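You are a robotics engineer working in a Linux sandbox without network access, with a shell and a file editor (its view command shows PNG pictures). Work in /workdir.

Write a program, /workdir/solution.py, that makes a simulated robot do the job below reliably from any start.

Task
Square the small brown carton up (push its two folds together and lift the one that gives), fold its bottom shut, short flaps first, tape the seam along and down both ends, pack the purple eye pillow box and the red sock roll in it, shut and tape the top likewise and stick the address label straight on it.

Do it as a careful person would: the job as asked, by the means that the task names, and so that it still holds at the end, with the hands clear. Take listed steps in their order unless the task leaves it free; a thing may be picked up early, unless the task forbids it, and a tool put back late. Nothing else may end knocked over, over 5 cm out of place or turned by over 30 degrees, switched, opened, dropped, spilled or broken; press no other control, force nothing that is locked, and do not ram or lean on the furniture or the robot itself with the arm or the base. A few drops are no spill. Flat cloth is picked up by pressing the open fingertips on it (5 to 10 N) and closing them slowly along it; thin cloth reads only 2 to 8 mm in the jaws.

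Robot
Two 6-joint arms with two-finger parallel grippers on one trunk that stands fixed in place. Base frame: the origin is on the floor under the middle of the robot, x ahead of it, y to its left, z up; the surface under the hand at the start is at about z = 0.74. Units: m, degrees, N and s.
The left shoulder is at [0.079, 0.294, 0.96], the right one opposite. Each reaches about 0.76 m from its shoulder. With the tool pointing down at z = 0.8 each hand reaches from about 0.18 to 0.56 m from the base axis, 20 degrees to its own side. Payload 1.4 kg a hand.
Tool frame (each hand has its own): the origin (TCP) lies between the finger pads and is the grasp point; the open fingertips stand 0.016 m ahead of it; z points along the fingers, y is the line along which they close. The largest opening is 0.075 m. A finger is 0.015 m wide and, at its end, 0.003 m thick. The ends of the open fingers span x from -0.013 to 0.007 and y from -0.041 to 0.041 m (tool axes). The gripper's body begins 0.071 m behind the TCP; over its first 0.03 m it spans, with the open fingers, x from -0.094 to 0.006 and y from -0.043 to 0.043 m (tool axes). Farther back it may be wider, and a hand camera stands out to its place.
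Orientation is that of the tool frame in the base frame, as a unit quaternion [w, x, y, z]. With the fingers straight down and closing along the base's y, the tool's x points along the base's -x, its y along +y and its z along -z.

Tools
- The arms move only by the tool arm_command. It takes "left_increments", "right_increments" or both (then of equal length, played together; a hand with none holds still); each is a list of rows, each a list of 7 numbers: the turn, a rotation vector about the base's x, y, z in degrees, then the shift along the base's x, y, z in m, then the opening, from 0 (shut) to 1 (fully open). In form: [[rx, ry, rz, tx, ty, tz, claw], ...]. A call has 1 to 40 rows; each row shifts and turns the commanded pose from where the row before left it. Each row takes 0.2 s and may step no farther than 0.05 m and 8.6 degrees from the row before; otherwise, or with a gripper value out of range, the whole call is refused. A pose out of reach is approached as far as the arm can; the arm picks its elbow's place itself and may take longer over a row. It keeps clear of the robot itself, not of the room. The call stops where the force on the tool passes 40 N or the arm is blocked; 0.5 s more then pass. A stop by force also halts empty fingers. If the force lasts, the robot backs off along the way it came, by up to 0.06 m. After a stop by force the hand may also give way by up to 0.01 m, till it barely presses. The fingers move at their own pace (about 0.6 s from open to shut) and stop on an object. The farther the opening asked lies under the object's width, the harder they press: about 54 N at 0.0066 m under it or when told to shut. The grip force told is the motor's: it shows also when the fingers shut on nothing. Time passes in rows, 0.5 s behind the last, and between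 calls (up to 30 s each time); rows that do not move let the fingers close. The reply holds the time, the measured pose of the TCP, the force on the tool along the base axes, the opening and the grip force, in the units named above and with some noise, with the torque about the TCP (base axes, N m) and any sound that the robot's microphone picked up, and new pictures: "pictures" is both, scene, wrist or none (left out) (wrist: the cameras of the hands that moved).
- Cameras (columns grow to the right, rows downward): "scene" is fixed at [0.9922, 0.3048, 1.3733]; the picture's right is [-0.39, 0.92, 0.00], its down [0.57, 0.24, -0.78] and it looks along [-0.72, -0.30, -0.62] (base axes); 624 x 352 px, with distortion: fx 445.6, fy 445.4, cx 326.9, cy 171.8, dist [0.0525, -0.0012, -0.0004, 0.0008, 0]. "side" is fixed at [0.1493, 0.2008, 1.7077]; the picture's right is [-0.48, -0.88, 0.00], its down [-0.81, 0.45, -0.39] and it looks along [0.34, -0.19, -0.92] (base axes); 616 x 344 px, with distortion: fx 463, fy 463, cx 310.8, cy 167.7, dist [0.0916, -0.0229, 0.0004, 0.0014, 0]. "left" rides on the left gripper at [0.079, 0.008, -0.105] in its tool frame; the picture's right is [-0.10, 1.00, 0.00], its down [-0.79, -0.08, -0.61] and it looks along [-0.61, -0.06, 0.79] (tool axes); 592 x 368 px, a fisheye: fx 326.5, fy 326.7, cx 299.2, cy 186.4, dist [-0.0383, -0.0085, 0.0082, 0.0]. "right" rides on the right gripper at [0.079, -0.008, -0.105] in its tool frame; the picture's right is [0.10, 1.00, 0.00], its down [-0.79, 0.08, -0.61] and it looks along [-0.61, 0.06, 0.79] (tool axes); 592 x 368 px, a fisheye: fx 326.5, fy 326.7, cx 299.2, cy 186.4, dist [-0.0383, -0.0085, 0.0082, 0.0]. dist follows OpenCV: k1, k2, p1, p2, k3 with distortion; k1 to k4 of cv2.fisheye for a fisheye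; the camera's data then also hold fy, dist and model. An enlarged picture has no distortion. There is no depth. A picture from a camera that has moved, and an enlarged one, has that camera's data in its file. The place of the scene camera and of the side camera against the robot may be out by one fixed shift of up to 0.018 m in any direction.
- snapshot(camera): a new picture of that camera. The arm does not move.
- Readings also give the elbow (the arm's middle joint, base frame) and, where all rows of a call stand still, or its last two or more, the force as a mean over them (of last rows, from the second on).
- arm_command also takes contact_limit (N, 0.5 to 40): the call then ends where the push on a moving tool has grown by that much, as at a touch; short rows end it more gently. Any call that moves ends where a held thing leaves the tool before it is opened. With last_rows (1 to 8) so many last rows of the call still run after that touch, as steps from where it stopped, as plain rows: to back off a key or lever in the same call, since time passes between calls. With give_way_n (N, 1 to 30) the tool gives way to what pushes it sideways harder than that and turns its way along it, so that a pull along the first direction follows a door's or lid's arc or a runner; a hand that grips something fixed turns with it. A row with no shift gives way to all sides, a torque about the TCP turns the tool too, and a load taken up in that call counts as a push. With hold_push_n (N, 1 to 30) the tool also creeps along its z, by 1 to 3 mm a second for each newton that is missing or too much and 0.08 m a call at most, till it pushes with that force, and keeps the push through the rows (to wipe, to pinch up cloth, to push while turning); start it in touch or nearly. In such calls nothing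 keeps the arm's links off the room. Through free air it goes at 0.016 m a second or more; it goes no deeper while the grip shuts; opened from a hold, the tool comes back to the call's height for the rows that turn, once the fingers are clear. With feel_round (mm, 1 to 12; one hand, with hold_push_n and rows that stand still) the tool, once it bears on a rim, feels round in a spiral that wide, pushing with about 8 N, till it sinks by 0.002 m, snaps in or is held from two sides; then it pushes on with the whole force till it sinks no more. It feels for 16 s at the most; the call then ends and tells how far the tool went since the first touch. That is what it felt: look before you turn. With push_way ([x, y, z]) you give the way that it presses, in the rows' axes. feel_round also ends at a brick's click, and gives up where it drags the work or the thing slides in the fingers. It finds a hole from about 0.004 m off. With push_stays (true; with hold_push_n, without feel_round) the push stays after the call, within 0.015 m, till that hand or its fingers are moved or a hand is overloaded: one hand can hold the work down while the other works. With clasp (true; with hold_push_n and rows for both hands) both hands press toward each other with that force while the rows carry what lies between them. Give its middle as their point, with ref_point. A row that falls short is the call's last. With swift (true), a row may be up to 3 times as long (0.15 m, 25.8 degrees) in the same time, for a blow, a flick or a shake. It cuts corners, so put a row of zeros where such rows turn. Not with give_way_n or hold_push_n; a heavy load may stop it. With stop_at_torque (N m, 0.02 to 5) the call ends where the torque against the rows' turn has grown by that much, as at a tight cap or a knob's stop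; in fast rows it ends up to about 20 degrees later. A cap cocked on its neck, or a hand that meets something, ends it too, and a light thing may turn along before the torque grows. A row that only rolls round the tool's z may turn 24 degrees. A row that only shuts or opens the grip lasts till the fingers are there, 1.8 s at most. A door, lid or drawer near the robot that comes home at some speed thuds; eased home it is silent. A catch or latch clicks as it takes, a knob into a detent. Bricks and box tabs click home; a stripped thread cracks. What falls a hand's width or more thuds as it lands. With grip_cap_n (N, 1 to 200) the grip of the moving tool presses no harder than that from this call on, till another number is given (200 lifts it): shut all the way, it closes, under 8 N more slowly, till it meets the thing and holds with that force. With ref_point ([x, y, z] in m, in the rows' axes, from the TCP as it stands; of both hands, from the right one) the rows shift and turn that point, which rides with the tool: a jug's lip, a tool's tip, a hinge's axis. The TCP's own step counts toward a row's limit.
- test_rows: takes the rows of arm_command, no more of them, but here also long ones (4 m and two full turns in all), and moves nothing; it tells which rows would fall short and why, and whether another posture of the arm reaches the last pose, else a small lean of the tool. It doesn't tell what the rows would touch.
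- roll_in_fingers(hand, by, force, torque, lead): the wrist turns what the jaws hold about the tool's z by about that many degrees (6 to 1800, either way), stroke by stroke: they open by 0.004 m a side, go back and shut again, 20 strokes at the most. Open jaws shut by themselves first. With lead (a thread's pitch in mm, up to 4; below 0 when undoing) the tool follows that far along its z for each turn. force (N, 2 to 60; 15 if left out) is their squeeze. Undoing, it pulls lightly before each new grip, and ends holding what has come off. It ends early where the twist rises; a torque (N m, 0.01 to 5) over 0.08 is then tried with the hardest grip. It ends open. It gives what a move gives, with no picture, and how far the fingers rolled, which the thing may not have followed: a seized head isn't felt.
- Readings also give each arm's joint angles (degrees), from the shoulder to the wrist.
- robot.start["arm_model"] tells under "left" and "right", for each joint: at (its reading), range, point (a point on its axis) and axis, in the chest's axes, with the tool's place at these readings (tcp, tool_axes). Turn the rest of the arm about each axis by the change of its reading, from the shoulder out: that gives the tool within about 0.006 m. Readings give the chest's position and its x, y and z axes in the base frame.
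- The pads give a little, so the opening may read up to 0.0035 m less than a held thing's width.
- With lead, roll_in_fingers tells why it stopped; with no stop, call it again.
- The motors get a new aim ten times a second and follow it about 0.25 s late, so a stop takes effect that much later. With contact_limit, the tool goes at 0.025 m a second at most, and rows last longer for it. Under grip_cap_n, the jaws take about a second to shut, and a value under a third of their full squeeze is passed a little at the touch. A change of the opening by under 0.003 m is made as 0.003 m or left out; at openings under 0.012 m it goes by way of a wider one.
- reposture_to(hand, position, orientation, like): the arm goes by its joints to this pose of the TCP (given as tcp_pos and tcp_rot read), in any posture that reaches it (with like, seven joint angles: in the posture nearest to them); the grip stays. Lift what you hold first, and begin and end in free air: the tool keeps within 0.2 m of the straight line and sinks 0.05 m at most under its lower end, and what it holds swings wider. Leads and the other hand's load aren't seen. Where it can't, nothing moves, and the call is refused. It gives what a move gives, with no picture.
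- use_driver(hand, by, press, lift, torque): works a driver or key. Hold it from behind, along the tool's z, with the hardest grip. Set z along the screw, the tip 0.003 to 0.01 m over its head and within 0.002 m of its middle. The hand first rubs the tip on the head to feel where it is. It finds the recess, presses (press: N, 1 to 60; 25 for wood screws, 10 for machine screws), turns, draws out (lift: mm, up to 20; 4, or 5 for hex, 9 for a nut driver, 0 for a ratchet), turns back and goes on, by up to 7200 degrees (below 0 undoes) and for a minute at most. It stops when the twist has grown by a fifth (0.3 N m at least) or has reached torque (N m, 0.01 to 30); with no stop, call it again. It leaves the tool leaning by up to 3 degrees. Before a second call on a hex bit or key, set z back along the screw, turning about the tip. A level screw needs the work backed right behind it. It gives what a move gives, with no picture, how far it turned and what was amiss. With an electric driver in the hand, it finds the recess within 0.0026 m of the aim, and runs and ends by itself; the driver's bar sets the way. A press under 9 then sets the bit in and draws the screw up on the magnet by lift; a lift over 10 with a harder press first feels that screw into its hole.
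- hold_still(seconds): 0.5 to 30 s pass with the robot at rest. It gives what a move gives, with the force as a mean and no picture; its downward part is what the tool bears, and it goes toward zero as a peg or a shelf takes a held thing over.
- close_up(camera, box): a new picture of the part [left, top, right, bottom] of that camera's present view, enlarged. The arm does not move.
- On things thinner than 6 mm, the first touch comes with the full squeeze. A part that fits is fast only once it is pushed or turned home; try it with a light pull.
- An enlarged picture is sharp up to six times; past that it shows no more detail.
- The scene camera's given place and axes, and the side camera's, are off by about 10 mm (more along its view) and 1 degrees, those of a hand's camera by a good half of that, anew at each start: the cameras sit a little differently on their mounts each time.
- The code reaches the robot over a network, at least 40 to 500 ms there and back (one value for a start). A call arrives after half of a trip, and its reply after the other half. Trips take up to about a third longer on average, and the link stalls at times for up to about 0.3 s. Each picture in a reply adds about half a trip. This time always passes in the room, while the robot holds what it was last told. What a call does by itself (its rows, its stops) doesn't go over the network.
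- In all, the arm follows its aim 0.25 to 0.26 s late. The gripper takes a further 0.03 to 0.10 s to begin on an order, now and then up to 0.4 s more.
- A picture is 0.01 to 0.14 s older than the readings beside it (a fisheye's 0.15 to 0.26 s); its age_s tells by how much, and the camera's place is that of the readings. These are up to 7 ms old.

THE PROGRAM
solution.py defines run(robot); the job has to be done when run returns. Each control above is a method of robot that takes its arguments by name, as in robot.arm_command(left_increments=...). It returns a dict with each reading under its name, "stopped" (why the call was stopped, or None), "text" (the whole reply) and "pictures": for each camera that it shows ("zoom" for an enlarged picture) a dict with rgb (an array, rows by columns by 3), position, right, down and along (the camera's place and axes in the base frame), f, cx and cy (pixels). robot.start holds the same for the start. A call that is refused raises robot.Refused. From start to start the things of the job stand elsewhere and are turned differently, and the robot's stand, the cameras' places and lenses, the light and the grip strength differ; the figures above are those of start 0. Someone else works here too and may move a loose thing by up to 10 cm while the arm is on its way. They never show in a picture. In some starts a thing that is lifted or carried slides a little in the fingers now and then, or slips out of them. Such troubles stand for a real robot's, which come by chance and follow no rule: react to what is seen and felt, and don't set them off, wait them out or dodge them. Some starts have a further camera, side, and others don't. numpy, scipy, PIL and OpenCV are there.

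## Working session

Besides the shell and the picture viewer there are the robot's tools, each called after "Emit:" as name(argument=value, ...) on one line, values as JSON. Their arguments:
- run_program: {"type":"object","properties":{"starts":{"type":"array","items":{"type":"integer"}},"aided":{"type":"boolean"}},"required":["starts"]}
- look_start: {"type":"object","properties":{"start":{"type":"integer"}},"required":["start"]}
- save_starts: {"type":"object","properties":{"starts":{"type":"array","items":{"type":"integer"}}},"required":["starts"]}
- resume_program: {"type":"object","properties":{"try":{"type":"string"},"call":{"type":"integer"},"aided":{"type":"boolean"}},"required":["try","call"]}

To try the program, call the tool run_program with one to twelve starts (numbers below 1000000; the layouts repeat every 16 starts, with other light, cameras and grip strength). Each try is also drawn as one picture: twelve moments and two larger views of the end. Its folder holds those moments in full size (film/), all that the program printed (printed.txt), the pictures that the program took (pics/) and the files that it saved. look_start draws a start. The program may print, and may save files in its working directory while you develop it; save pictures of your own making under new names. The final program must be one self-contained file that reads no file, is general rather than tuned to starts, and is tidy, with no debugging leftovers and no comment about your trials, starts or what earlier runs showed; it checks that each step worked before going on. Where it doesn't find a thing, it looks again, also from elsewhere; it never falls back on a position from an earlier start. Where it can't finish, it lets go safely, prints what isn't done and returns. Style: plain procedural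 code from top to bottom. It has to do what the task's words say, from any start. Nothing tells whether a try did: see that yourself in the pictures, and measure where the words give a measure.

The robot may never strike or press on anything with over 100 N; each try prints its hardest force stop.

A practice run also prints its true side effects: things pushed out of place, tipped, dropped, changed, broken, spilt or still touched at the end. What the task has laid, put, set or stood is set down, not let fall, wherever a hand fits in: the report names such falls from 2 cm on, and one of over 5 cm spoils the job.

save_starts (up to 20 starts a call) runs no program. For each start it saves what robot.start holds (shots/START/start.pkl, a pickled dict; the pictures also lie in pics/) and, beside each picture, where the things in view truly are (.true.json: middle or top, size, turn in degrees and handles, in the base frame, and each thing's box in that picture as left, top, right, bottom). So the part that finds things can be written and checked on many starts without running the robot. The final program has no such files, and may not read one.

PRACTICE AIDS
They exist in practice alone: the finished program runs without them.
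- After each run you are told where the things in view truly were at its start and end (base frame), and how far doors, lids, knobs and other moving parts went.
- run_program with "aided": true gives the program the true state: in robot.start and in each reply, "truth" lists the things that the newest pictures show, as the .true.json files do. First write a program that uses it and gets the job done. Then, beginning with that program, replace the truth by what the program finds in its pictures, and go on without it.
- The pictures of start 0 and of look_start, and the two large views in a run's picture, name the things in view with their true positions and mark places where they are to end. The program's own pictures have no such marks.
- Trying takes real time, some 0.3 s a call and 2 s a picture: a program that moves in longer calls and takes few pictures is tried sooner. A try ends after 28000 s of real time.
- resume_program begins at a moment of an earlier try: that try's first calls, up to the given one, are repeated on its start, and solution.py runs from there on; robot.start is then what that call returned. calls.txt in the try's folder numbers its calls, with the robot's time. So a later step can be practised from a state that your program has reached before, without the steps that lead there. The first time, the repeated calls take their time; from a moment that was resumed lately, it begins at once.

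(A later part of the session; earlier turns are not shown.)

Emit:
run_program(starts=[96,97,98,99,100,101,102,103,108,109,110,111], aided=true)

```text
start 96: the program ran to its end; ended at 1764 s after 1053 calls; force stops 0; side effects: none; picture: runs/115_start96/film.png
truly, at the start (base frame, m): purple eye pillow box middle [0.338, 0.28, 0.758], turned -84.0 degrees; small brown carton inside top [0.395, 0.015, 0.818], turned -90.0 degrees; red sock roll middle [0.37, -0.32, 0.76], turned -86.0 degrees; address label middle [0.52, 0.305, 0.815], turned -90.0 degrees; small brown carton back bottom flap middle [0.351, -0.135, 0.751], turned to 0.0 degrees (shut 90.0, open 0.0); small brown carton back wall middle [0.44, -0.135, 0.751], turned to 178.0 degrees (shut 90.0, open 0.0); small brown carton front bottom flap middle [0.351, 0.015, 0.742], turned to 0.0 degrees (shut 90.0, open 0.0); small brown carton left bottom flap middle [0.355, 0.05, 0.748], turned to 0.0 degrees (shut 90.0, open 0.0); small brown carton left wall middle [0.44, 0.05, 0.748], turned to 2.0 degrees (shut 90.0, open 0.0); small brown carton back top flap middle [0.529, -0.135, 0.751], turned to 0.0 degrees (shut 90.0, open 0.0); small brown carton right top flap middle [0.525, -0.17, 0.744], turned to -0.0 degrees (shut 90.0, open 0.0); small brown carton front top flap middle [0.529, 0.015, 0.742], turned to 0.0 degrees (shut 90.0, open 0.0); small brown carton left top flap middle [0.525, 0.05, 0.748], turned to 0.0 degrees (shut 90.0, open 0.0); label feeder middle [0.546, 0.305, 0.777], turned -90.0 degrees; red tape gun middle [0.458, -0.448, 0.769], turned 5.0 degrees; carton leaflet middle [0.724, 0.02, 0.873], turned -90.0 degrees
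truly, at the end (base frame, m): small brown carton middle [0.49, -0.094, 0.792], turned -52.0 degrees; address label middle [0.52, 0.305, 0.815], turned -90.0 degrees; small brown carton back wall middle [0.373, -0.194, 0.792], turned to 92.6 degrees (shut 90.0, open 0.0); small brown carton back top flap middle [0.403, -0.17, 0.843], turned to 90.3 degrees (shut 90.0, open 0.0); red tape gun middle [0.459, -0.447, 0.769], turned 5.0 degrees; small brown carton right top flap middle [0.476, -0.202, 0.839], turned to 90.0 degrees (shut 90.0, open 0.0); small brown carton right wall middle [0.501, -0.231, 0.792], turned to 87.4 degrees (shut 90.0, open 0.0); small brown carton back bottom flap middle [0.403, -0.17, 0.742], turned to 90.0 degrees (shut 90.0, open 0.0); small brown carton left top flap middle [0.387, -0.085, 0.839], turned to 90.0 degrees (shut 90.0, open 0.0); label feeder middle [0.546, 0.305, 0.777], turned -90.0 degrees; small brown carton front top flap middle [0.46, -0.117, 0.843], turned to 90.3 degrees (shut 90.0, open 0.0); small brown carton left wall middle [0.362, -0.056, 0.792], turned to 87.4 degrees (shut 90.0, open 0.0)
truly, parts that move: small brown carton back bottom flap turns from 90 (shut) to 0 (open) degrees: 0 at the start, -1.5 to 90.3 on the way, 90 at the end; small brown carton back wall turns from 90 (shut) to 0 (open) degrees: 178 at the start, 45 to 178 on the way, 92.6 at the end; small brown carton front bottom flap turns from 90 (shut) to 0 (open) degrees: 0 at the start, 0 to 90.3 on the way, 90 at the end; small brown carton left bottom flap turns from 90 (shut) to 0 (open) degrees: 0 at the start, 0 to 153.5 on the way, 89.7 at the end; small brown carton left wall turns from 90 (shut) to 0 (open) degrees: 2 at the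 start, 2 to 135 on the way, 87.4 at the end; small brown carton back top flap turns from 90 (shut) to 0 (open) degrees: 0 at the start, -1.2 to 90.3 on the way, 90.3 at the end; small brown carton right top flap turns from 90 (shut) to 0 (open) degrees: -0 at the start, -0.8 to 125.8 on the way, 90 at the end; small brown carton front top flap turns from 90 (shut) to 0 (open) degrees: 0 at the start, -0.6 to 90.3 on the way, 90.3 at the end

start 97: the program ran to its end; ended at 1443 s after 776 calls; force stops 0; side effects: none; picture: runs/115_start97/film.png
truly, at the start (base frame, m): small brown carton middle [0.478, -0.006, 0.742], turned -100.0 degrees; purple eye pillow box middle [0.428, 0.217, 0.758], turned 174.0 degrees; small brown carton inside top [0.434, 0.002, 0.818], turned -100.0 degrees; red sock roll middle [0.425, -0.303, 0.76], turned -84.0 degrees; address label middle [0.576, 0.331, 0.815], turned -94.0 degrees; small brown carton back bottom flap middle [0.364, -0.138, 0.751], turned to 0.0 degrees (shut 90.0, open 0.0); small brown carton right bottom flap middle [0.362, -0.173, 0.744], turned to -0.0 degrees (shut 90.0, open 0.0); small brown carton front bottom flap middle [0.391, 0.01, 0.742], turned to 0.0 degrees (shut 90.0, open 0.0); small brown carton left bottom flap middle [0.401, 0.043, 0.748], turned to 0.0 degrees (shut 90.0, open 0.0); small brown carton back wall middle [0.452, -0.154, 0.751], turned to 178.0 degrees (shut 90.0, open 0.0); small brown carton left wall middle [0.484, 0.028, 0.748], turned to 2.0 degrees (shut 90.0, open 0.0); small brown carton back top flap middle [0.539, -0.169, 0.751], turned to 0.0 degrees (shut 90.0, open 0.0); label feeder middle [0.602, 0.329, 0.777], turned -94.0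 degrees; small brown carton front top flap middle [0.566, -0.022, 0.742], turned to 0.0 degrees (shut 90.0, open 0.0); small brown carton left top flap middle [0.568, 0.013, 0.748], turned to 0.0 degrees (shut 90.0, open 0.0)
truly, at the end (base frame, m): small brown carton middle [0.47, -0.09, 0.792], turned -52.0 degrees; address label middle [0.382, -0.162, 0.845], turned -142.0 degrees; small brown carton back wall middle [0.353, -0.189, 0.792], turned to 92.5 degrees (shut 90.0, open 0.0); small brown carton back top flap middle [0.383, -0.166, 0.843], turned to 90.2 degrees (shut 90.0, open 0.0); small brown carton right top flap middle [0.456, -0.199, 0.839], turned to 89.9 degrees (shut 90.0, open 0.0); small brown carton right wall middle [0.481, -0.228, 0.792], turned to 87.5 degrees (shut 90.0, open 0.0); small brown carton back bottom flap middle [0.383, -0.166, 0.742], turned to 90.0 degrees (shut 90.0, open 0.0); small brown carton left top flap middle [0.368, -0.081, 0.839], turned to 89.9 degrees (shut 90.0, open 0.0); small brown carton front top flap middle [0.44, -0.113, 0.843], turned to 90.2 degrees (shut 90.0, open 0.0); small brown carton left wall middle [0.343, -0.052, 0.792], turned to 87.5 degrees (shut 90.0, open 0.0); label feeder middle [0.602, 0.329, 0.777], turned -94.0 degrees
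truly, parts that move: small brown carton back bottom flap turns from 90 (shut) to 0 (open) degrees: 0 at the start, -1.5 to 90.3 on the way, 90 at the end; small brown carton right bottom flap turns from 90 (shut) to 0 (open) degrees: -0 at the start, -0 to 154.6 on the way, 89.7 at the end; small brown carton front bottom flap turns from 90 (shut) to 0 (open) degrees: 0 at the start, 0 to 90.4 on the way, 90 at the end; small brown carton left bottom flap turns from 90 (shut) to 0 (open) degrees: 0 at the start, 0 to 157.2 on the way, 89.7 at the end; small brown carton back wall turns from 90 (shut) to 0 (open) degrees: 178 at the start, 45 to 178 on the way, 92.5 at the end; small brown carton left wall turns from 90 (shut) to 0 (open) degrees: 2 at the start, 2 to 135 on the way, 87.5 at the end; small brown carton back top flap turns from 90 (shut) to 0 (open) degrees: 0 at the start, -1.3 to 90.3 on the way, 90.2 at the end; small brown carton front top flap turns from 90 (shut) to 0 (open) degrees: 0 at the start, -0.8 to 90.3 on the way, 90.2 at the end

start 98: the program ran to its end; ended at 1474 s after 955 calls; force stops 0; side effects: none; picture: runs/115_start98/film.png
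truly, at the start (base frame, m): small brown carton middle [0.379, 0.129, 0.742], turned -89.0 degrees; purple eye pillow box middle [0.356, 0.341, 0.758], turned 92.0 degrees; small brown carton inside top [0.334, 0.128, 0.818], turned -89.0 degrees; red sock roll middle [0.371, -0.178, 0.76], turned -87.0 degrees; address label middle [0.5, 0.439, 0.815], turned -105.0 degrees; small brown carton back bottom flap middle [0.292, -0.022, 0.751], turned to 0.0 degrees (shut 90.0, open 0.0); small brown carton back wall middle [0.381, -0.021, 0.751], turned to 178.0 degrees (shut 90.0, open 0.0); small brown carton front bottom flap middle [0.29, 0.128, 0.742], turned to 0.0 degrees (shut 90.0, open 0.0); small brown carton left bottom flap middle [0.294, 0.163, 0.748], turned to 0.0 degrees (shut 90.0, open 0.0); small brown carton left wall middle [0.379, 0.164, 0.748], turned to 2.0 degrees (shut 90.0, open 0.0); small brown carton back top flap middle [0.469, -0.02, 0.751], turned to 0.0 degrees (shut 90.0, open 0.0); small brown carton front top flap middle [0.468, 0.13, 0.742], turned to 0.0 degrees (shut 90.0, open 0.0); small brown carton left top flap middle [0.464, 0.165, 0.748], turned to 0.0 degrees (shut 90.0, open 0.0); label feeder middle [0.525, 0.432, 0.777], turned -105.0 degrees
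truly, at the end (base frame, m): small brown carton middle [0.48, -0.091, 0.792], turned -53.0 degrees; address label middle [0.391, -0.166, 0.846], turned -143.0 degrees; small brown carton back wall middle [0.361, -0.188, 0.792], turned to 92.5 degrees (shut 90.0, open 0.0); small brown carton back top flap middle [0.391, -0.165, 0.843], turned to 90.2 degrees (shut 90.0, open 0.0); small brown carton right top flap middle [0.463, -0.2, 0.839], turned to 89.9 degrees (shut 90.0, open 0.0); label feeder middle [0.525, 0.432, 0.777], turned -106.0 degrees; small brown carton right wall middle [0.487, -0.23, 0.792], turned to 87.5 degrees (shut 90.0, open 0.0); small brown carton back bottom flap middle [0.391, -0.165, 0.742], turned to 90.0 degrees (shut 90.0, open 0.0); small brown carton left top flap middle [0.377, -0.08, 0.839], turned to 89.9 degrees (shut 90.0, open 0.0); small brown carton front top flap middle [0.449, -0.114, 0.843], turned to 90.2 degrees (shut 90.0, open 0.0); small brown carton left wall middle [0.353, -0.05, 0.792], turned to 87.5 degrees (shut 90.0, open 0.0); red tape gun middle [0.566, -0.307, 0.769], turned 6.0 degrees
truly, parts that move: small brown carton back bottom flap turns from 90 (shut) to 0 (open) degrees: 0 at the start, -1.5 to 90.3 on the way, 90 at the end; small brown carton back wall turns from 90 (shut) to 0 (open) degrees: 178 at the start, 45 to 178 on the way, 92.5 at the end; small brown carton front bottom flap turns from 90 (shut) to 0 (open) degrees: 0 at the start, 0 to 90.3 on the way, 90 at the end; small brown carton left bottom flap turns from 90 (shut) to 0 (open) degrees: 0 at the start, 0 to 154.5 on the way, 89.7 at the end; small brown carton left wall turns from 90 (shut) to 0 (open) degrees: 2 at the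 start, 2 to 135 on the way, 87.5 at the end; small brown carton back top flap turns from 90 (shut) to 0 (open) degrees: 0 at the start, -1.3 to 90.3 on the way, 90.2 at the end; small brown carton front top flap turns from 90 (shut) to 0 (open) degrees: 0 at the start, -1.7 to 90.3 on the way, 90.2 at the end; small brown carton left top flap turns from 90 (shut) to 0 (open) degrees: 0 at the start, 0 to 151.1 on the way, 89.9 at the end

start 99: the program ran to its end; ended at 1419 s after 836 calls; force stops 0; side effects: none; picture: runs/115_start99/film.png
truly, at the start (base frame, m): small brown carton middle [0.428, 0.137, 0.742], turned -114.0 degrees; purple eye pillow box middle [0.367, 0.347, 0.758], turned -47.0 degrees; small brown carton inside top [0.387, 0.155, 0.818], turned -114.0 degrees; red sock roll middle [0.464, -0.202, 0.76], turned -94.0 degrees; address label middle [0.542, 0.448, 0.815], turned -113.0 degrees; small brown carton back bottom flap middle [0.285, 0.036, 0.751], turned to 0.0 degrees (shut 90.0, open 0.0); small brown carton back wall middle [0.367, 0.0, 0.751], turned to 178.0 degrees (shut 90.0, open 0.0); small brown carton front bottom flap middle [0.346, 0.173, 0.742], turned to 0.0 degrees (shut 90.0, open 0.0); small brown carton back top flap middle [0.448, -0.036, 0.751], turned to 0.0 degrees (shut 90.0, open 0.0); small brown carton left bottom flap middle [0.364, 0.203, 0.748], turned to 0.0 degrees (shut 90.0, open 0.0); small brown carton left wall middle [0.442, 0.169, 0.748], turned to 2.0 degrees (shut 90.0, open 0.0); small brown carton front top flap middle [0.509, 0.101, 0.742], turned to 0.0 degrees (shut 90.0, open 0.0); small brown carton left top flap middle [0.519, 0.134, 0.748], turned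 to 0.0 degrees (shut 90.0, open 0.0); label feeder middle [0.566, 0.438, 0.777], turned -113.0 degrees
truly, at the end (base frame, m): small brown carton middle [0.484, -0.086, 0.792], turned -51.0 degrees; address label middle [0.402, -0.167, 0.845], turned -140.0 degrees; small brown carton back wall middle [0.369, -0.189, 0.792], turned to 92.6 degrees (shut 90.0, open 0.0); small brown carton back top flap middle [0.399, -0.164, 0.843], turned to 90.2 degrees (shut 90.0, open 0.0); small brown carton right top flap middle [0.472, -0.195, 0.839], turned to 89.9 degrees (shut 90.0, open 0.0); red tape gun middle [0.488, -0.373, 0.769], turned 4.0 degrees; small brown carton right wall middle [0.497, -0.224, 0.792], turned to 87.4 degrees (shut 90.0, open 0.0); small brown carton back bottom flap middle [0.399, -0.164, 0.742], turned to 90.0 degrees (shut 90.0, open 0.0); small brown carton left top flap middle [0.381, -0.079, 0.839], turned to 90.0 degrees (shut 90.0, open 0.0); small brown carton front top flap middle [0.454, -0.11, 0.843], turned to 90.2 degrees (shut 90.0, open 0.0); label feeder middle [0.566, 0.438, 0.777], turned -113.0 degrees; small brown carton left wall middle [0.355, -0.051, 0.792], turned to 87.4 degrees (shut 90.0, open 0.0)
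truly, parts that move: small brown carton back bottom flap turns from 90 (shut) to 0 (open) degrees: 0 at the start, -2.5 to 90.3 on the way, 90 at the end; small brown carton back wall turns from 90 (shut) to 0 (open) degrees: 178 at the start, 45 to 178 on the way, 92.6 at the end; small brown carton front bottom flap turns from 90 (shut) to 0 (open) degrees: 0 at the start, -3 to 90.4 on the way, 90 at the end; small brown carton back top flap turns from 90 (shut) to 0 (open) degrees: 0 at the start, -1 to 90.3 on the way, 90.2 at the end; small brown carton left bottom flap turns from 90 (shut) to 0 (open) degrees: 0 at the start, 0 to 153.7 on the way, 89.7 at the end; small brown carton left wall turns from 90 (shut) to 0 (open) degrees: 2 at the start, 2 to 135 on the way, 87.4 at the end; small brown carton front top flap turns from 90 (shut) to 0 (open) degrees: 0 at the start, -2.7 to 90.3 on the way, 90.2 at the end; small brown carton left top flap turns from 90 (shut) to 0 (open) degrees: 0 at the start, 0 to 152.6 on the way, 90 at the end

start 100: the program ran to its end; ended at 1278 s after 726 calls; force stops 0; side effects: none; picture: runs/115_start100/film.png
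truly, at the start (base frame, m): small brown carton middle [0.44, 0.015, 0.742], turned -90.0 degrees; purple eye pillow box middle [0.398, 0.298, 0.758], turned -106.0 degrees; small brown carton inside top [0.395, 0.015, 0.818], turned -90.0 degrees; red sock roll middle [0.37, -0.32, 0.76], turned -86.0 degrees; address label middle [0.52, 0.305, 0.815], turned -90.0 degrees; small brown carton left bottom flap middle [0.355, 0.05, 0.748], turned to 0.0 degrees (shut 90.0, open 0.0); small brown carton back bottom flap middle [0.351, -0.135, 0.751], turned to 0.0 degrees (shut 90.0, open 0.0); small brown carton left wall middle [0.44, 0.05, 0.748], turned to 2.0 degrees (shut 90.0, open 0.0); small brown carton front bottom flap middle [0.351, 0.015, 0.742], turned to 0.0 degrees (shut 90.0, open 0.0); label feeder middle [0.546, 0.305, 0.777], turned -90.0 degrees; small brown carton back wall middle [0.44, -0.135, 0.751], turned to 178.0 degrees (shut 90.0, open 0.0); small brown carton left top flap middle [0.525, 0.05, 0.748], turned to 0.0 degrees (shut 90.0, open 0.0); small brown carton front top flap middle [0.529, 0.015, 0.742], turned to 0.0 degrees (shut 90.0, open 0.0); small brown carton back top flap middle [0.529, -0.135, 0.751], turned to 0.0 degrees (shut 90.0, open 0.0)
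truly, at the end (base frame, m): small brown carton middle [0.474, -0.083, 0.792], turned -53.0 degrees; address label middle [0.385, -0.155, 0.845], turned -143.0 degrees; small brown carton back wall middle [0.355, -0.18, 0.792], turned to 92.5 degrees (shut 90.0, open 0.0); small brown carton back top flap middle [0.386, -0.157, 0.843], turned to 90.2 degrees (shut 90.0, open 0.0); red tape gun middle [0.458, -0.446, 0.769], turned 7.0 degrees; small brown carton right top flap middle [0.458, -0.191, 0.839], turned to 89.9 degrees (shut 90.0, open 0.0); small brown carton right wall middle [0.482, -0.221, 0.792], turned to 87.5 degrees (shut 90.0, open 0.0); small brown carton back bottom flap middle [0.386, -0.157, 0.742], turned to 90.0 degrees (shut 90.0, open 0.0); small brown carton left top flap middle [0.372, -0.072, 0.839], turned to 89.9 degrees (shut 90.0, open 0.0); small brown carton front top flap middle [0.444, -0.106, 0.843], turned to 90.2 degrees (shut 90.0, open 0.0); label feeder middle [0.546, 0.305, 0.777], turned -90.0 degrees; small brown carton left wall middle [0.347, -0.042, 0.792], turned to 87.5 degrees (shut 90.0, open 0.0)
truly, parts that move: small brown carton left bottom flap turns from 90 (shut) to 0 (open) degrees: 0 at the start, 0 to 151.3 on the way, 89.7 at the end; small brown carton back bottom flap turns from 90 (shut) to 0 (open) degrees: 0 at the start, -1.1 to 90.3 on the way, 90 at the end; small brown carton left wall turns from 90 (shut) to 0 (open) degrees: 2 at the start, 2 to 135 on the way, 87.5 at the end; small brown carton front bottom flap turns from 90 (shut) to 0 (open) degrees: 0 at the start, 0 to 90.3 on the way, 90 at the end; small brown carton back wall turns from 90 (shut) to 0 (open) degrees: 178 at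 the start, 45 to 178 on the way, 92.5 at the end; small brown carton left top flap turns from 90 (shut) to 0 (open) degrees: 0 at the start, 0 to 151.5 on the way, 89.9 at the end; small brown carton front top flap turns from 90 (shut) to 0 (open) degrees: 0 at the start, -0.4 to 90.3 on the way, 90.2 at the end; small brown carton back top flap turns from 90 (shut) to 0 (open) degrees: 0 at the start, 0 to 90.3 on the way, 90.2 at the end

start 101: the program ran to its end; ended at 1479 s after 894 calls; force stops 0; side effects: none; picture: runs/115_start101/film.png
truly, at the start (base frame, m): small brown carton middle [0.486, 0.078, 0.742], turned -99.0 degrees; purple eye pillow box middle [0.43, 0.283, 0.758], turned -180.0 degrees; small brown carton inside top [0.442, 0.085, 0.818], turned -99.0 degrees; red sock roll middle [0.439, -0.249, 0.76], turned -108.0 degrees; address label middle [0.526, 0.343, 0.815], turned -80.0 degrees; small brown carton back bottom flap middle [0.375, -0.057, 0.751], turned to 0.0 degrees (shut 90.0, open 0.0); small brown carton right bottom flap middle [0.374, -0.092, 0.744], turned to -0.0 degrees (shut 90.0, open 0.0); small brown carton back wall middle [0.463, -0.07, 0.751], turned to 178.0 degrees (shut 90.0, open 0.0); small brown carton front bottom flap middle [0.398, 0.091, 0.742], turned to 0.0 degrees (shut 90.0, open 0.0); small brown carton left bottom flap middle [0.407, 0.126, 0.748], turned to 0.0 degrees (shut 90.0, open 0.0); small brown carton left wall middle [0.491, 0.112, 0.748], turned to 2.0 degrees (shut 90.0, open 0.0); small brown carton back top flap middle [0.551, -0.084, 0.751], turned to 0.0 degrees (shut 90.0, open 0.0); small brown carton front top flap middle [0.574, 0.064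, 0.742], turned to 0.0 degrees (shut 90.0, open 0.0); label feeder middle [0.552, 0.348, 0.777], turned -80.0 degrees; small brown carton left top flap middle [0.575, 0.099, 0.748], turned to 0.0 degrees (shut 90.0, open 0.0)
truly, at the end (base frame, m): small brown carton middle [0.517, -0.086, 0.792], turned -53.0 degrees; address label middle [0.43, -0.161, 0.845], turned -143.0 degrees; small brown carton back wall middle [0.399, -0.184, 0.792], turned to 92.6 degrees (shut 90.0, open 0.0); small brown carton back top flap middle [0.429, -0.161, 0.843], turned to 90.2 degrees (shut 90.0, open 0.0); small brown carton right top flap middle [0.502, -0.194, 0.839], turned to 89.9 degrees (shut 90.0, open 0.0); label feeder middle [0.552, 0.348, 0.777], turned -80.0 degrees; small brown carton right wall middle [0.526, -0.224, 0.792], turned to 87.4 degrees (shut 90.0, open 0.0); small brown carton back bottom flap middle [0.429, -0.161, 0.742], turned to 90.0 degrees (shut 90.0, open 0.0); small brown carton left top flap middle [0.415, -0.075, 0.839], turned to 89.9 degrees (shut 90.0, open 0.0); small brown carton front top flap middle [0.487, -0.109, 0.843], turned to 90.2 degrees (shut 90.0, open 0.0); small brown carton left wall middle [0.39, -0.046, 0.792], turned to 87.4 degrees (shut 90.0, open 0.0); red tape gun middle [0.624, -0.431, 0.769], turned 7.0 degrees
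truly, parts that move: small brown carton back bottom flap turns from 90 (shut) to 0 (open) degrees: 0 at the start, -1.2 to 90.3 on the way, 90 at the end; small brown carton right bottom flap turns from 90 (shut) to 0 (open) degrees: -0 at the start, -0 to 153.8 on the way, 89.7 at the end; small brown carton back wall turns from 90 (shut) to 0 (open) degrees: 178 at the start, 45 to 178 on the way, 92.6 at the end; small brown carton front bottom flap turns from 90 (shut) to 0 (open) degrees: 0 at the start, 0 to 90.3 on the way, 90 at the end; small brown carton left bottom flap turns from 90 (shut) to 0 (open) degrees: 0 at the start, 0 to 150.4 on the way, 89.7 at the end; small brown carton left wall turns from 90 (shut) to 0 (open) degrees: 2 at the start, 2 to 135 on the way, 87.4 at the end; small brown carton back top flap turns from 90 (shut) to 0 (open) degrees: 0 at the start, -1.2 to 90.3 on the way, 90.2 at the end; small brown carton front top flap turns from 90 (shut) to 0 (open) degrees: 0 at the start, -0.1 to 90.3 on the way, 90.2 at the end

start 102: the program ran to its end; ended at 955 s after 636 calls; force stops 1, the hardest at 40 N; side effects: none; picture: runs/115_start102/film.png
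truly, at the start (base frame, m): small brown carton middle [0.44, 0.065, 0.742], turned -90.0 degrees; purple eye pillow box middle [0.333, 0.355, 0.758], turned 143.0 degrees; small brown carton inside top [0.395, 0.065, 0.818], turned -90.0 degrees; red sock roll middle [0.353, -0.266, 0.76], turned -105.0 degrees; address label middle [0.52, 0.355, 0.815], turned -90.0 degrees; small brown carton back bottom flap middle [0.351, -0.085, 0.751], turned to 0.0 degrees (shut 90.0, open 0.0); small brown carton left bottom flap middle [0.355, 0.1, 0.748], turned to 0.0 degrees (shut 90.0, open 0.0); small brown carton front bottom flap middle [0.351, 0.065, 0.742], turned to 0.0 degrees (shut 90.0, open 0.0); small brown carton right bottom flap middle [0.355, -0.12, 0.744], turned to -0.0 degrees (shut 90.0, open 0.0); small brown carton left wall middle [0.44, 0.1, 0.748], turned to 2.0 degrees (shut 90.0, open 0.0); small brown carton back wall middle [0.44, -0.085, 0.751], turned to 178.0 degrees (shut 90.0, open 0.0); small brown carton right wall middle [0.44, -0.12, 0.744], turned to 2.0 degrees (shut 90.0, open 0.0); small brown carton left top flap middle [0.525, 0.1, 0.748], turned to 0.0 degrees (shut 90.0, open 0.0); label feeder middle [0.546, 0.355, 0.777], turned -90.0 degrees; small brown carton front top flap middle [0.529, 0.065, 0.742], turned to 0.0 degrees (shut 90.0, open 0.0); small brown carton back top flap middle [0.529, -0.085, 0.751], turned to 0.0 degrees (shut 90.0, open 0.0)
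truly, at the end (base frame, m): small brown carton middle [0.392, -0.172, 0.866], turned -48.0 degrees; purple eye pillow box middle [0.333, 0.355, 0.758], turned 143.0 degrees; small brown carton inside top [0.449, -0.12, 0.911], turned -48.0 degrees; red sock roll middle [0.34, -0.326, 0.76], turned -103.0 degrees; address label middle [0.52, 0.355, 0.815], turned -90.0 degrees; small brown carton front bottom flap middle [0.42, -0.146, 0.917], turned to 90.4 degrees (shut 90.0, open 0.0); red tape gun middle [0.464, -0.402, 0.769], turned 4.0 degrees; small brown carton front top flap middle [0.392, -0.172, 0.778], turned to 0.6 degrees (shut 90.0, open 0.0); small brown carton right bottom flap middle [0.502, -0.176, 0.913], turned to 90.7 degrees (shut 90.0, open 0.0); label feeder middle [0.546, 0.355, 0.777], turned -90.0 degrees; small brown carton right wall middle [0.526, -0.206, 0.866], turned to 87.4 degrees (shut 90.0, open 0.0); small brown carton left bottom flap middle [0.401, -0.069, 0.912], turned to 92.6 degrees (shut 90.0, open 0.0); small brown carton back bottom flap middle [0.482, -0.099, 0.917], turned to 90.3 degrees (shut 90.0, open 0.0); small brown carton right top flap middle [0.526, -0.206, 0.782], turned to 0.0 degrees (shut 90.0, open 0.0); small brown carton left wall middle [0.376, -0.04, 0.866], turned to 87.4 degrees (shut 90.0, open 0.0); small brown carton back wall middle [0.51, -0.074, 0.866], turned to 92.6 degrees (shut 90.0, open 0.0)
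truly, parts that move: small brown carton back bottom flap turns from 90 (shut) to 0 (open) degrees: 0 at the start, -1.5 to 90.3 on the way, 90.3 at the end; small brown carton left bottom flap turns from 90 (shut) to 0 (open) degrees: 0 at the start, 0 to 158.1 on the way, 92.6 at the end; small brown carton front bottom flap turns from 90 (shut) to 0 (open) degrees: 0 at the start, -0.8 to 90.4 on the way, 90.4 at the end; small brown carton right bottom flap turns from 90 (shut) to 0 (open) degrees: -0 at the start, -0 to 153.3 on the way, 90.7 at the end; small brown carton left wall turns from 90 (shut) to 0 (open) degrees: 2 at the start, 2 to 135 on the way, 87.4 at the end; small brown carton back wall turns from 90 (shut) to 0 (open) degrees: 178 at the start, 45 to 178 on the way, 92.6 at the end; small brown carton right wall turns from 90 (shut) to 0 (open) degrees: 2 at the start, 2 to 135 on the way, 87.4 at the end; small brown carton left top flap turns from 90 (shut) to 0 (open) degrees: 0 at the start, 0 to 3.4 on the way, 1.2 at the end

start 103: the program ran to its end; ended at 1354 s after 754 calls; force stops 0; side effects: none; picture: runs/115_start103/film.png
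truly, at the start (base frame, m): small brown carton middle [0.549, 0.174, 0.742], turned -109.0 degrees; purple eye pillow box middle [0.538, 0.474, 0.758], turned 68.0 degrees; small brown carton inside top [0.507, 0.189, 0.818], turned -109.0 degrees; red sock roll middle [0.504, -0.164, 0.76], turned -109.0 degrees; address label middle [0.683, 0.474, 0.815], turned -86.0 degrees; small brown carton right bottom flap middle [0.408, 0.028, 0.744], turned to -0.0 degrees (shut 90.0, open 0.0); small brown carton back bottom flap middle [0.416, 0.062, 0.751], turned to 0.0 degrees (shut 90.0, open 0.0); small brown carton back wall middle [0.499, 0.033, 0.751], turned to 178.0 degrees (shut 90.0, open 0.0); small brown carton front bottom flap middle [0.465, 0.204, 0.742], turned to 0.0 degrees (shut 90.0, open 0.0); small brown carton back top flap middle [0.583, 0.004, 0.751], turned to 0.0 degrees (shut 90.0, open 0.0); small brown carton left bottom flap middle [0.48, 0.236, 0.748], turned to 0.0 degrees (shut 90.0, open 0.0); small brown carton left wall middle [0.56, 0.208, 0.748], turned to 2.0 degrees (shut 90.0, open 0.0)
truly, at the end (base frame, m): small brown carton middle [0.525, -0.076, 0.792], turned -51.0 degrees; address label middle [0.683, 0.474, 0.815], turned -86.0 degrees; small brown carton back wall middle [0.409, -0.177, 0.792], turned to 92.5 degrees (shut 90.0, open 0.0); small brown carton back top flap middle [0.439, -0.153, 0.843], turned to 90.3 degrees (shut 90.0, open 0.0); small brown carton right top flap middle [0.512, -0.185, 0.839], turned to 90.0 degrees (shut 90.0, open 0.0); small brown carton right wall middle [0.537, -0.214, 0.792], turned to 87.5 degrees (shut 90.0, open 0.0); small brown carton back bottom flap middle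 [0.439, -0.153, 0.742], turned to 90.0 degrees (shut 90.0, open 0.0); small brown carton left top flap middle [0.422, -0.068, 0.839], turned to 90.0 degrees (shut 90.0, open 0.0); small brown carton front top flap middle [0.495, -0.1, 0.843], turned to 90.3 degrees (shut 90.0, open 0.0); red tape gun middle [0.589, -0.335, 0.769], turned 5.0 degrees; small brown carton left wall middle [0.397, -0.039, 0.792], turned to 87.5 degrees (shut 90.0, open 0.0)
truly, parts that move: small brown carton right bottom flap turns from 90 (shut) to 0 (open) degrees: -0 at the start, -0 to 153.7 on the way, 89.7 at the end; small brown carton back bottom flap turns from 90 (shut) to 0 (open) degrees: 0 at the start, -1.1 to 90.3 on the way, 90 at the end; small brown carton back wall turns from 90 (shut) to 0 (open) degrees: 178 at the start, 45 to 178 on the way, 92.5 at the end; small brown carton front bottom flap turns from 90 (shut) to 0 (open) degrees: 0 at the start, -1.4 to 90.4 on the way, 90 at the end; small brown carton back top flap turns from 90 (shut) to 0 (open) degrees: 0 at the start, -1.2 to 90.3 on the way, 90.3 at the end; small brown carton left bottom flap turns from 90 (shut) to 0 (open) degrees: 0 at the start, 0 to 154.3 on the way, 89.7 at the end; small brown carton left wall turns from 90 (shut) to 0 (open) degrees: 2 at the start, 2 to 135 on the way, 87.5 at the end; small brown carton right wall turns from 90 (shut) to 0 (open) degrees: 2 at the start, 2 to 135 on the way, 87.5 at the end

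start 108: the program ran to its end; ended at 433 s after 262 calls; force stops 0; side effects: none; picture: runs/115_start108/film.png
truly, at the start (base frame, m): small brown carton middle [0.474, 0.125, 0.742], turned -69.0 degrees; purple eye pillow box middle [0.522, 0.315, 0.758], turned 91.0 degrees; small brown carton inside top [0.432, 0.109, 0.818], turned -69.0 degrees; red sock roll middle [0.377, -0.159, 0.76], turned 64.0 degrees; address label middle [0.598, 0.485, 0.815], turned -102.0 degrees; small brown carton back bottom flap middle [0.444, -0.047, 0.751], turned to 0.0 degrees (shut 90.0, open 0.0); small brown carton front bottom flap middle [0.391, 0.094, 0.742], turned to 0.0 degrees (shut 90.0, open 0.0); small brown carton right bottom flap middle [0.46, -0.078, 0.744], turned to -0.0 degrees (shut 90.0, open 0.0); small brown carton left bottom flap middle [0.382, 0.128, 0.748], turned to 0.0 degrees (shut 90.0, open 0.0); small brown carton left wall middle [0.462, 0.158, 0.748], turned to 2.0 degrees (shut 90.0, open 0.0); small brown carton back wall middle [0.527, -0.015, 0.751], turned to 178.0 degrees (shut 90.0, open 0.0); small brown carton left top flap middle [0.541, 0.188, 0.748], turned to 0.0 degrees (shut 90.0, open 0.0); small brown carton front top flap middle [0.557, 0.156, 0.742], turned to 0.0 degrees (shut 90.0, open 0.0); red tape gun middle [0.503, -0.293, 0.769], turned 1.0 degrees; small brown carton back top flap middle [0.61, 0.016, 0.751], turned to 0.0 degrees (shut 90.0, open 0.0); label feeder middle [0.623, 0.48, 0.777], turned -102.0 degrees
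truly, at the end (base frame, m): small brown carton middle [0.371, -0.186, 0.866], turned -14.0 degrees; purple eye pillow box middle [0.522, 0.315, 0.758], turned 91.0 degrees; small brown carton inside top [0.39, -0.112, 0.911], turned -14.0 degrees; red sock roll middle [0.359, -0.315, 0.76], turned 3.0 degrees; address label middle [0.598, 0.485, 0.815], turned -102.0 degrees; small brown carton front bottom flap middle [0.371, -0.186, 0.955], turned to 0.1 degrees (shut 90.0, open 0.0); small brown carton left bottom flap middle [0.309, -0.097, 0.951], turned to -0.0 degrees (shut 90.0, open 0.0); small brown carton front top flap middle [0.371, -0.186, 0.778], turned to 1.0 degrees (shut 90.0, open 0.0); small brown carton left wall middle [0.309, -0.097, 0.866], turned to 66.7 degrees (shut 90.0, open 0.0); red tape gun middle [0.493, -0.462, 0.769], turned 48.0 degrees; small brown carton right bottom flap middle [0.525, -0.154, 0.951], turned to 0.0 degrees (shut 90.0, open 0.0); small brown carton left top flap middle [0.31, -0.097, 0.782], turned to 1.3 degrees (shut 90.0, open 0.0); small brown carton right wall middle [0.525, -0.154, 0.866], turned to 66.7 degrees (shut 90.0, open 0.0); small brown carton back bottom flap middle [0.463, -0.064, 0.955], turned to 0.4 degrees (shut 90.0, open 0.0); small brown carton back wall middle [0.463, -0.064, 0.866], turned to 113.3 degrees (shut 90.0, open 0.0); small brown carton right top flap middle [0.525, -0.154, 0.782], turned to -0.0 degrees (shut 90.0, open 0.0)
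truly, parts that move: small brown carton back bottom flap turns from 90 (shut) to 0 (open) degrees: 0 at the start, -0.5 to 0.4 on the way, 0.4 at the end; small brown carton front bottom flap turns from 90 (shut) to 0 (open) degrees: 0 at the start, 0 to 0.1 on the way, 0.1 at the end; small brown carton right bottom flap turns from 90 (shut) to 0 (open) degrees: -0 at the start, -0 to -0 on the way, 0 at the end; small brown carton left bottom flap turns from 90 (shut) to 0 (open) degrees: 0 at the start, 0 to 0 on the way, -0 at the end; small brown carton left wall turns from 90 (shut) to 0 (open) degrees: 2 at the start, 2 to 135 on the way, 66.7 at the end; small brown carton back wall turns from 90 (shut) to 0 (open) degrees: 178 at the start, 45 to 178 on the way, 113.3 at the end; small brown carton left top flap turns from 90 (shut) to 0 (open) degrees: 0 at the start, 0 to 3.9 on the way, 1.3 at the end; small brown carton front top flap turns from 90 (shut) to 0 (open) degrees: 0 at the start, 0 to 1.5 on the way, 1 at the end

start 109: the program ran to its end; ended at 1155 s after 733 calls; force stops 0; side effects: none; picture: runs/115_start109/film.png
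truly, at the start (base frame, m): small brown carton middle [0.394, 0.036, 0.742], turned -70.0 degrees; purple eye pillow box middle [0.306, 0.255, 0.758], turned 169.0 degrees; small brown carton inside top [0.352, 0.02, 0.818], turned -70.0 degrees; red sock roll middle [0.455, -0.309, 0.76], turned -52.0 degrees; address label middle [0.481, 0.314, 0.815], turned -119.0 degrees; small brown carton back bottom flap middle [0.363, -0.136, 0.751], turned to 0.0 degrees (shut 90.0, open 0.0); small brown carton front bottom flap middle [0.311, 0.005, 0.742], turned to 0.0 degrees (shut 90.0, open 0.0); small brown carton back wall middle [0.446, -0.105, 0.751], turned to 178.0 degrees (shut 90.0, open 0.0); small brown carton left bottom flap middle [0.302, 0.039, 0.748], turned to 0.0 degrees (shut 90.0, open 0.0); small brown carton left wall middle [0.382, 0.069, 0.748], turned to 2.0 degrees (shut 90.0, open 0.0); label feeder middle [0.504, 0.301, 0.777], turned -119.0 degrees; small brown carton left top flap middle [0.462, 0.098, 0.748], turned to 0.0 degrees (shut 90.0, open 0.0); small brown carton front top flap middle [0.477, 0.067, 0.742], turned to 0.0 degrees (shut 90.0, open 0.0); small brown carton back top flap middle [0.529, -0.074, 0.751], turned to 0.0 degrees (shut 90.0, open 0.0)
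truly, at the end (base frame, m): small brown carton middle [0.473, -0.086, 0.792], turned -51.0 degrees; address label middle [0.384, -0.159, 0.845], turned -142.0 degrees; small brown carton back wall middle [0.357, -0.187, 0.792], turned to 92.5 degrees (shut 90.0, open 0.0); small brown carton back top flap middle [0.387, -0.163, 0.843], turned to 90.2 degrees (shut 90.0, open 0.0); small brown carton right top flap middle [0.46, -0.195, 0.839], turned to 89.9 degrees (shut 90.0, open 0.0); label feeder middle [0.504, 0.301, 0.777], turned -119.0 degrees; small brown carton right wall middle [0.485, -0.224, 0.792], turned to 87.5 degrees (shut 90.0, open 0.0); small brown carton back bottom flap middle [0.387, -0.163, 0.742], turned to 90.0 degrees (shut 90.0, open 0.0); small brown carton left top flap middle [0.37, -0.078, 0.839], turned to 89.9 degrees (shut 90.0, open 0.0); small brown carton front top flap middle [0.443, -0.11, 0.843], turned to 90.2 degrees (shut 90.0, open 0.0); red tape gun middle [0.551, -0.461, 0.769], turned 4.0 degrees; small brown carton left wall middle [0.345, -0.049, 0.792], turned to 87.5 degrees (shut 90.0, open 0.0)
truly, parts that move: small brown carton back bottom flap turns from 90 (shut) to 0 (open) degrees: 0 at the start, -2 to 90.3 on the way, 90 at the end; small brown carton front bottom flap turns from 90 (shut) to 0 (open) degrees: 0 at the start, -1.5 to 90.3 on the way, 90 at the end; small brown carton back wall turns from 90 (shut) to 0 (open) degrees: 178 at the start, 45 to 178 on the way, 92.5 at the end; small brown carton left bottom flap turns from 90 (shut) to 0 (open) degrees: 0 at the start, 0 to 155.1 on the way, 89.7 at the end; small brown carton left wall turns from 90 (shut) to 0 (open) degrees: 2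 at the start, 2 to 135 on the way, 87.5 at the end; small brown carton left top flap turns from 90 (shut) to 0 (open) degrees: 0 at the start, 0 to 150.5 on the way, 89.9 at the end; small brown carton front top flap turns from 90 (shut) to 0 (open) degrees: 0 at the start, -0.9 to 90.3 on the way, 90.2 at the end; small brown carton back top flap turns from 90 (shut) to 0 (open) degrees: 0 at the start, -3 to 90.3 on the way, 90.2 at the end

start 110: the program ran to its end; ended at 1226 s after 729 calls; force stops 0; side effects: none; picture: runs/115_start110/film.png
truly, at the start (base frame, m): small brown carton middle [0.402, 0.162, 0.742], turned -96.0 degrees; purple eye pillow box middle [0.423, 0.459, 0.758], turned 153.0 degrees; small brown carton inside top [0.357, 0.167, 0.818], turned -96.0 degrees; red sock roll middle [0.412, -0.161, 0.76], turned 87.0 degrees; address label middle [0.56, 0.48, 0.815], turned -79.0 degrees; small brown carton back bottom flap middle [0.297, 0.022, 0.751], turned to 0.0 degrees (shut 90.0, open 0.0); small brown carton back wall middle [0.386, 0.013, 0.751], turned to 178.0 degrees (shut 90.0, open 0.0); small brown carton front bottom flap middle [0.313, 0.172, 0.742], turned to 0.0 degrees (shut 90.0, open 0.0); small brown carton back top flap middle [0.474, 0.004, 0.751], turned to 0.0 degrees (shut 90.0, open 0.0); small brown carton left bottom flap middle [0.321, 0.206, 0.748], turned to 0.0 degrees (shut 90.0, open 0.0); small brown carton left wall middle [0.405, 0.197, 0.748], turned to 2.0 degrees (shut 90.0, open 0.0); small brown carton front top flap middle [0.49, 0.153, 0.742], turned to 0.0 degrees (shut 90.0, open 0.0); small brown carton left top flap middle [0.49, 0.188, 0.748], turned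 to 0.0 degrees (shut 90.0, open 0.0)
truly, at the end (base frame, m): small brown carton middle [0.477, -0.086, 0.792], turned -51.0 degrees; address label middle [0.391, -0.163, 0.845], turned -140.0 degrees; small brown carton back wall middle [0.361, -0.187, 0.792], turned to 92.0 degrees (shut 90.0, open 0.0); small brown carton back top flap middle [0.391, -0.162, 0.843], turned to 90.2 degrees (shut 90.0, open 0.0); small brown carton right top flap middle [0.465, -0.194, 0.839], turned to 89.9 degrees (shut 90.0, open 0.0); small brown carton right wall middle [0.49, -0.223, 0.792], turned to 88.0 degrees (shut 90.0, open 0.0); small brown carton left top flap middle [0.373, -0.078, 0.839], turned to 89.9 degrees (shut 90.0, open 0.0); small brown carton front top flap middle [0.447, -0.11, 0.843], turned to 90.2 degrees (shut 90.0, open 0.0); red tape gun middle [0.532, -0.309, 0.769], turned 18.0 degrees; label feeder middle [0.586, 0.485, 0.777], turned -79.0 degrees; small brown carton left wall middle [0.348, -0.049, 0.792], turned to 88.0 degrees (shut 90.0, open 0.0)
truly, parts that move: small brown carton back bottom flap turns from 90 (shut) to 0 (open) degrees: 0 at the start, -7 to 90.3 on the way, 90 at the end; small brown carton back wall turns from 90 (shut) to 0 (open) degrees: 178 at the start, 45 to 178 on the way, 92 at the end; small brown carton front bottom flap turns from 90 (shut) to 0 (open) degrees: 0 at the start, -7.1 to 90.3 on the way, 90 at the end; small brown carton back top flap turns from 90 (shut) to 0 (open) degrees: 0 at the start, -0.7 to 90.3 on the way, 90.2 at the end; small brown carton left bottom flap turns from 90 (shut) to 0 (open) degrees: 0 at the start, 0 to 151.6 on the way, 89.7 at the end; small brown carton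 left wall turns from 90 (shut) to 0 (open) degrees: 2 at the start, 2 to 135 on the way, 88 at the end; small brown carton front top flap turns from 90 (shut) to 0 (open) degrees: 0 at the start, -1.7 to 90.3 on the way, 90.2 at the end; small brown carton left top flap turns from 90 (shut) to 0 (open) degrees: 0 at the start, 0 to 151.6 on the way, 89.9 at the end

start 111: the program ran to its end; ended at 1292 s after 767 calls; force stops 0; side effects: none; picture: runs/115_start111/film.png
truly, at the start (base frame, m): small brown carton middle [0.319, 0.038, 0.742], turned -80.0 degrees; purple eye pillow box middle [0.306, 0.277, 0.758], turned 47.0 degrees; small brown carton inside top [0.275, 0.03, 0.818], turned -80.0 degrees; red sock roll middle [0.427, -0.248, 0.76], turned -85.0 degrees; address label middle [0.463, 0.344, 0.815], turned -108.0 degrees; small brown carton back bottom flap middle [0.258, -0.126, 0.751], turned to 0.0 degrees (shut 90.0, open 0.0); label feeder middle [0.488, 0.336, 0.777], turned -108.0 degrees; small brown carton back wall middle [0.345, -0.11, 0.751], turned to 178.0 degrees (shut 90.0, open 0.0); small brown carton front bottom flap middle [0.231, 0.022, 0.742], turned to 0.0 degrees (shut 90.0, open 0.0); small brown carton left bottom flap middle [0.229, 0.057, 0.748], turned to 0.0 degrees (shut 90.0, open 0.0); small brown carton left top flap middle [0.396, 0.088, 0.748], turned to 0.0 degrees (shut 90.0, open 0.0); small brown carton left wall middle [0.312, 0.072, 0.748], turned to 2.0 degrees (shut 90.0, open 0.0); small brown carton back top flap middle [0.433, -0.094, 0.751], turned to 0.0 degrees (shut 90.0, open 0.0); small brown carton front top flap middle [0.406, 0.054, 0.742], turned to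 0.0 degrees (shut 90.0, open 0.0); carton leaflet middle [0.662, -0.049, 0.873], turned -90.0 degrees
truly, at the end (base frame, m): small brown carton middle [0.484, -0.077, 0.792], turned -52.0 degrees; address label middle [0.404, -0.155, 0.846], turned -141.0 degrees; small brown carton back wall middle [0.367, -0.177, 0.792], turned to 92.6 degrees (shut 90.0, open 0.0); small brown carton back top flap middle [0.397, -0.154, 0.843], turned to 90.3 degrees (shut 90.0, open 0.0); red tape gun middle [0.459, -0.425, 0.769], turned 12.0 degrees; label feeder middle [0.488, 0.336, 0.777], turned -108.0 degrees; small brown carton right top flap middle [0.469, -0.186, 0.839], turned to 89.9 degrees (shut 90.0, open 0.0); small brown carton right wall middle [0.494, -0.215, 0.792], turned to 87.4 degrees (shut 90.0, open 0.0); small brown carton back bottom flap middle [0.397, -0.154, 0.742], turned to 90.0 degrees (shut 90.0, open 0.0); small brown carton left top flap middle [0.381, -0.068, 0.839], turned to 89.9 degrees (shut 90.0, open 0.0); small brown carton front top flap middle [0.454, -0.101, 0.843], turned to 90.2 degrees (shut 90.0, open 0.0); small brown carton left wall middle [0.356, -0.039, 0.792], turned to 87.4 degrees (shut 90.0, open 0.0)
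truly, parts that move: small brown carton back bottom flap turns from 90 (shut) to 0 (open) degrees: 0 at the start, -1.1 to 90.3 on the way, 90 at the end; small brown carton back wall turns from 90 (shut) to 0 (open) degrees: 178 at the start, 45 to 178 on the way, 92.6 at the end; small brown carton front bottom flap turns from 90 (shut) to 0 (open) degrees: 0 at the start, -0.5 to 90.3 on the way, 90 at the end; small brown carton left bottom flap turns from 90 (shut) to 0 (open) degrees: 0 at the start, 0 to 153.7 on the way, 89.7 at the end; small brown carton left top flap turns from 90 (shut) to 0 (open) degrees: 0 at the start, 0 to 151.6 on the way, 89.9 at the end; small brown carton left wall turns from 90 (shut) to 0 (open) degrees: 2 at the start, 2 to 135 on the way, 87.4 at the end; small brown carton back top flap turns from 90 (shut) to 0 (open) degrees: 0 at the start, 0 to 90.3 on the way, 90.3 at the end; small brown carton front top flap turns from 90 (shut) to 0 (open) degrees: 0 at the start, -0.9 to 90.3 on the way, 90.2 at the end
```

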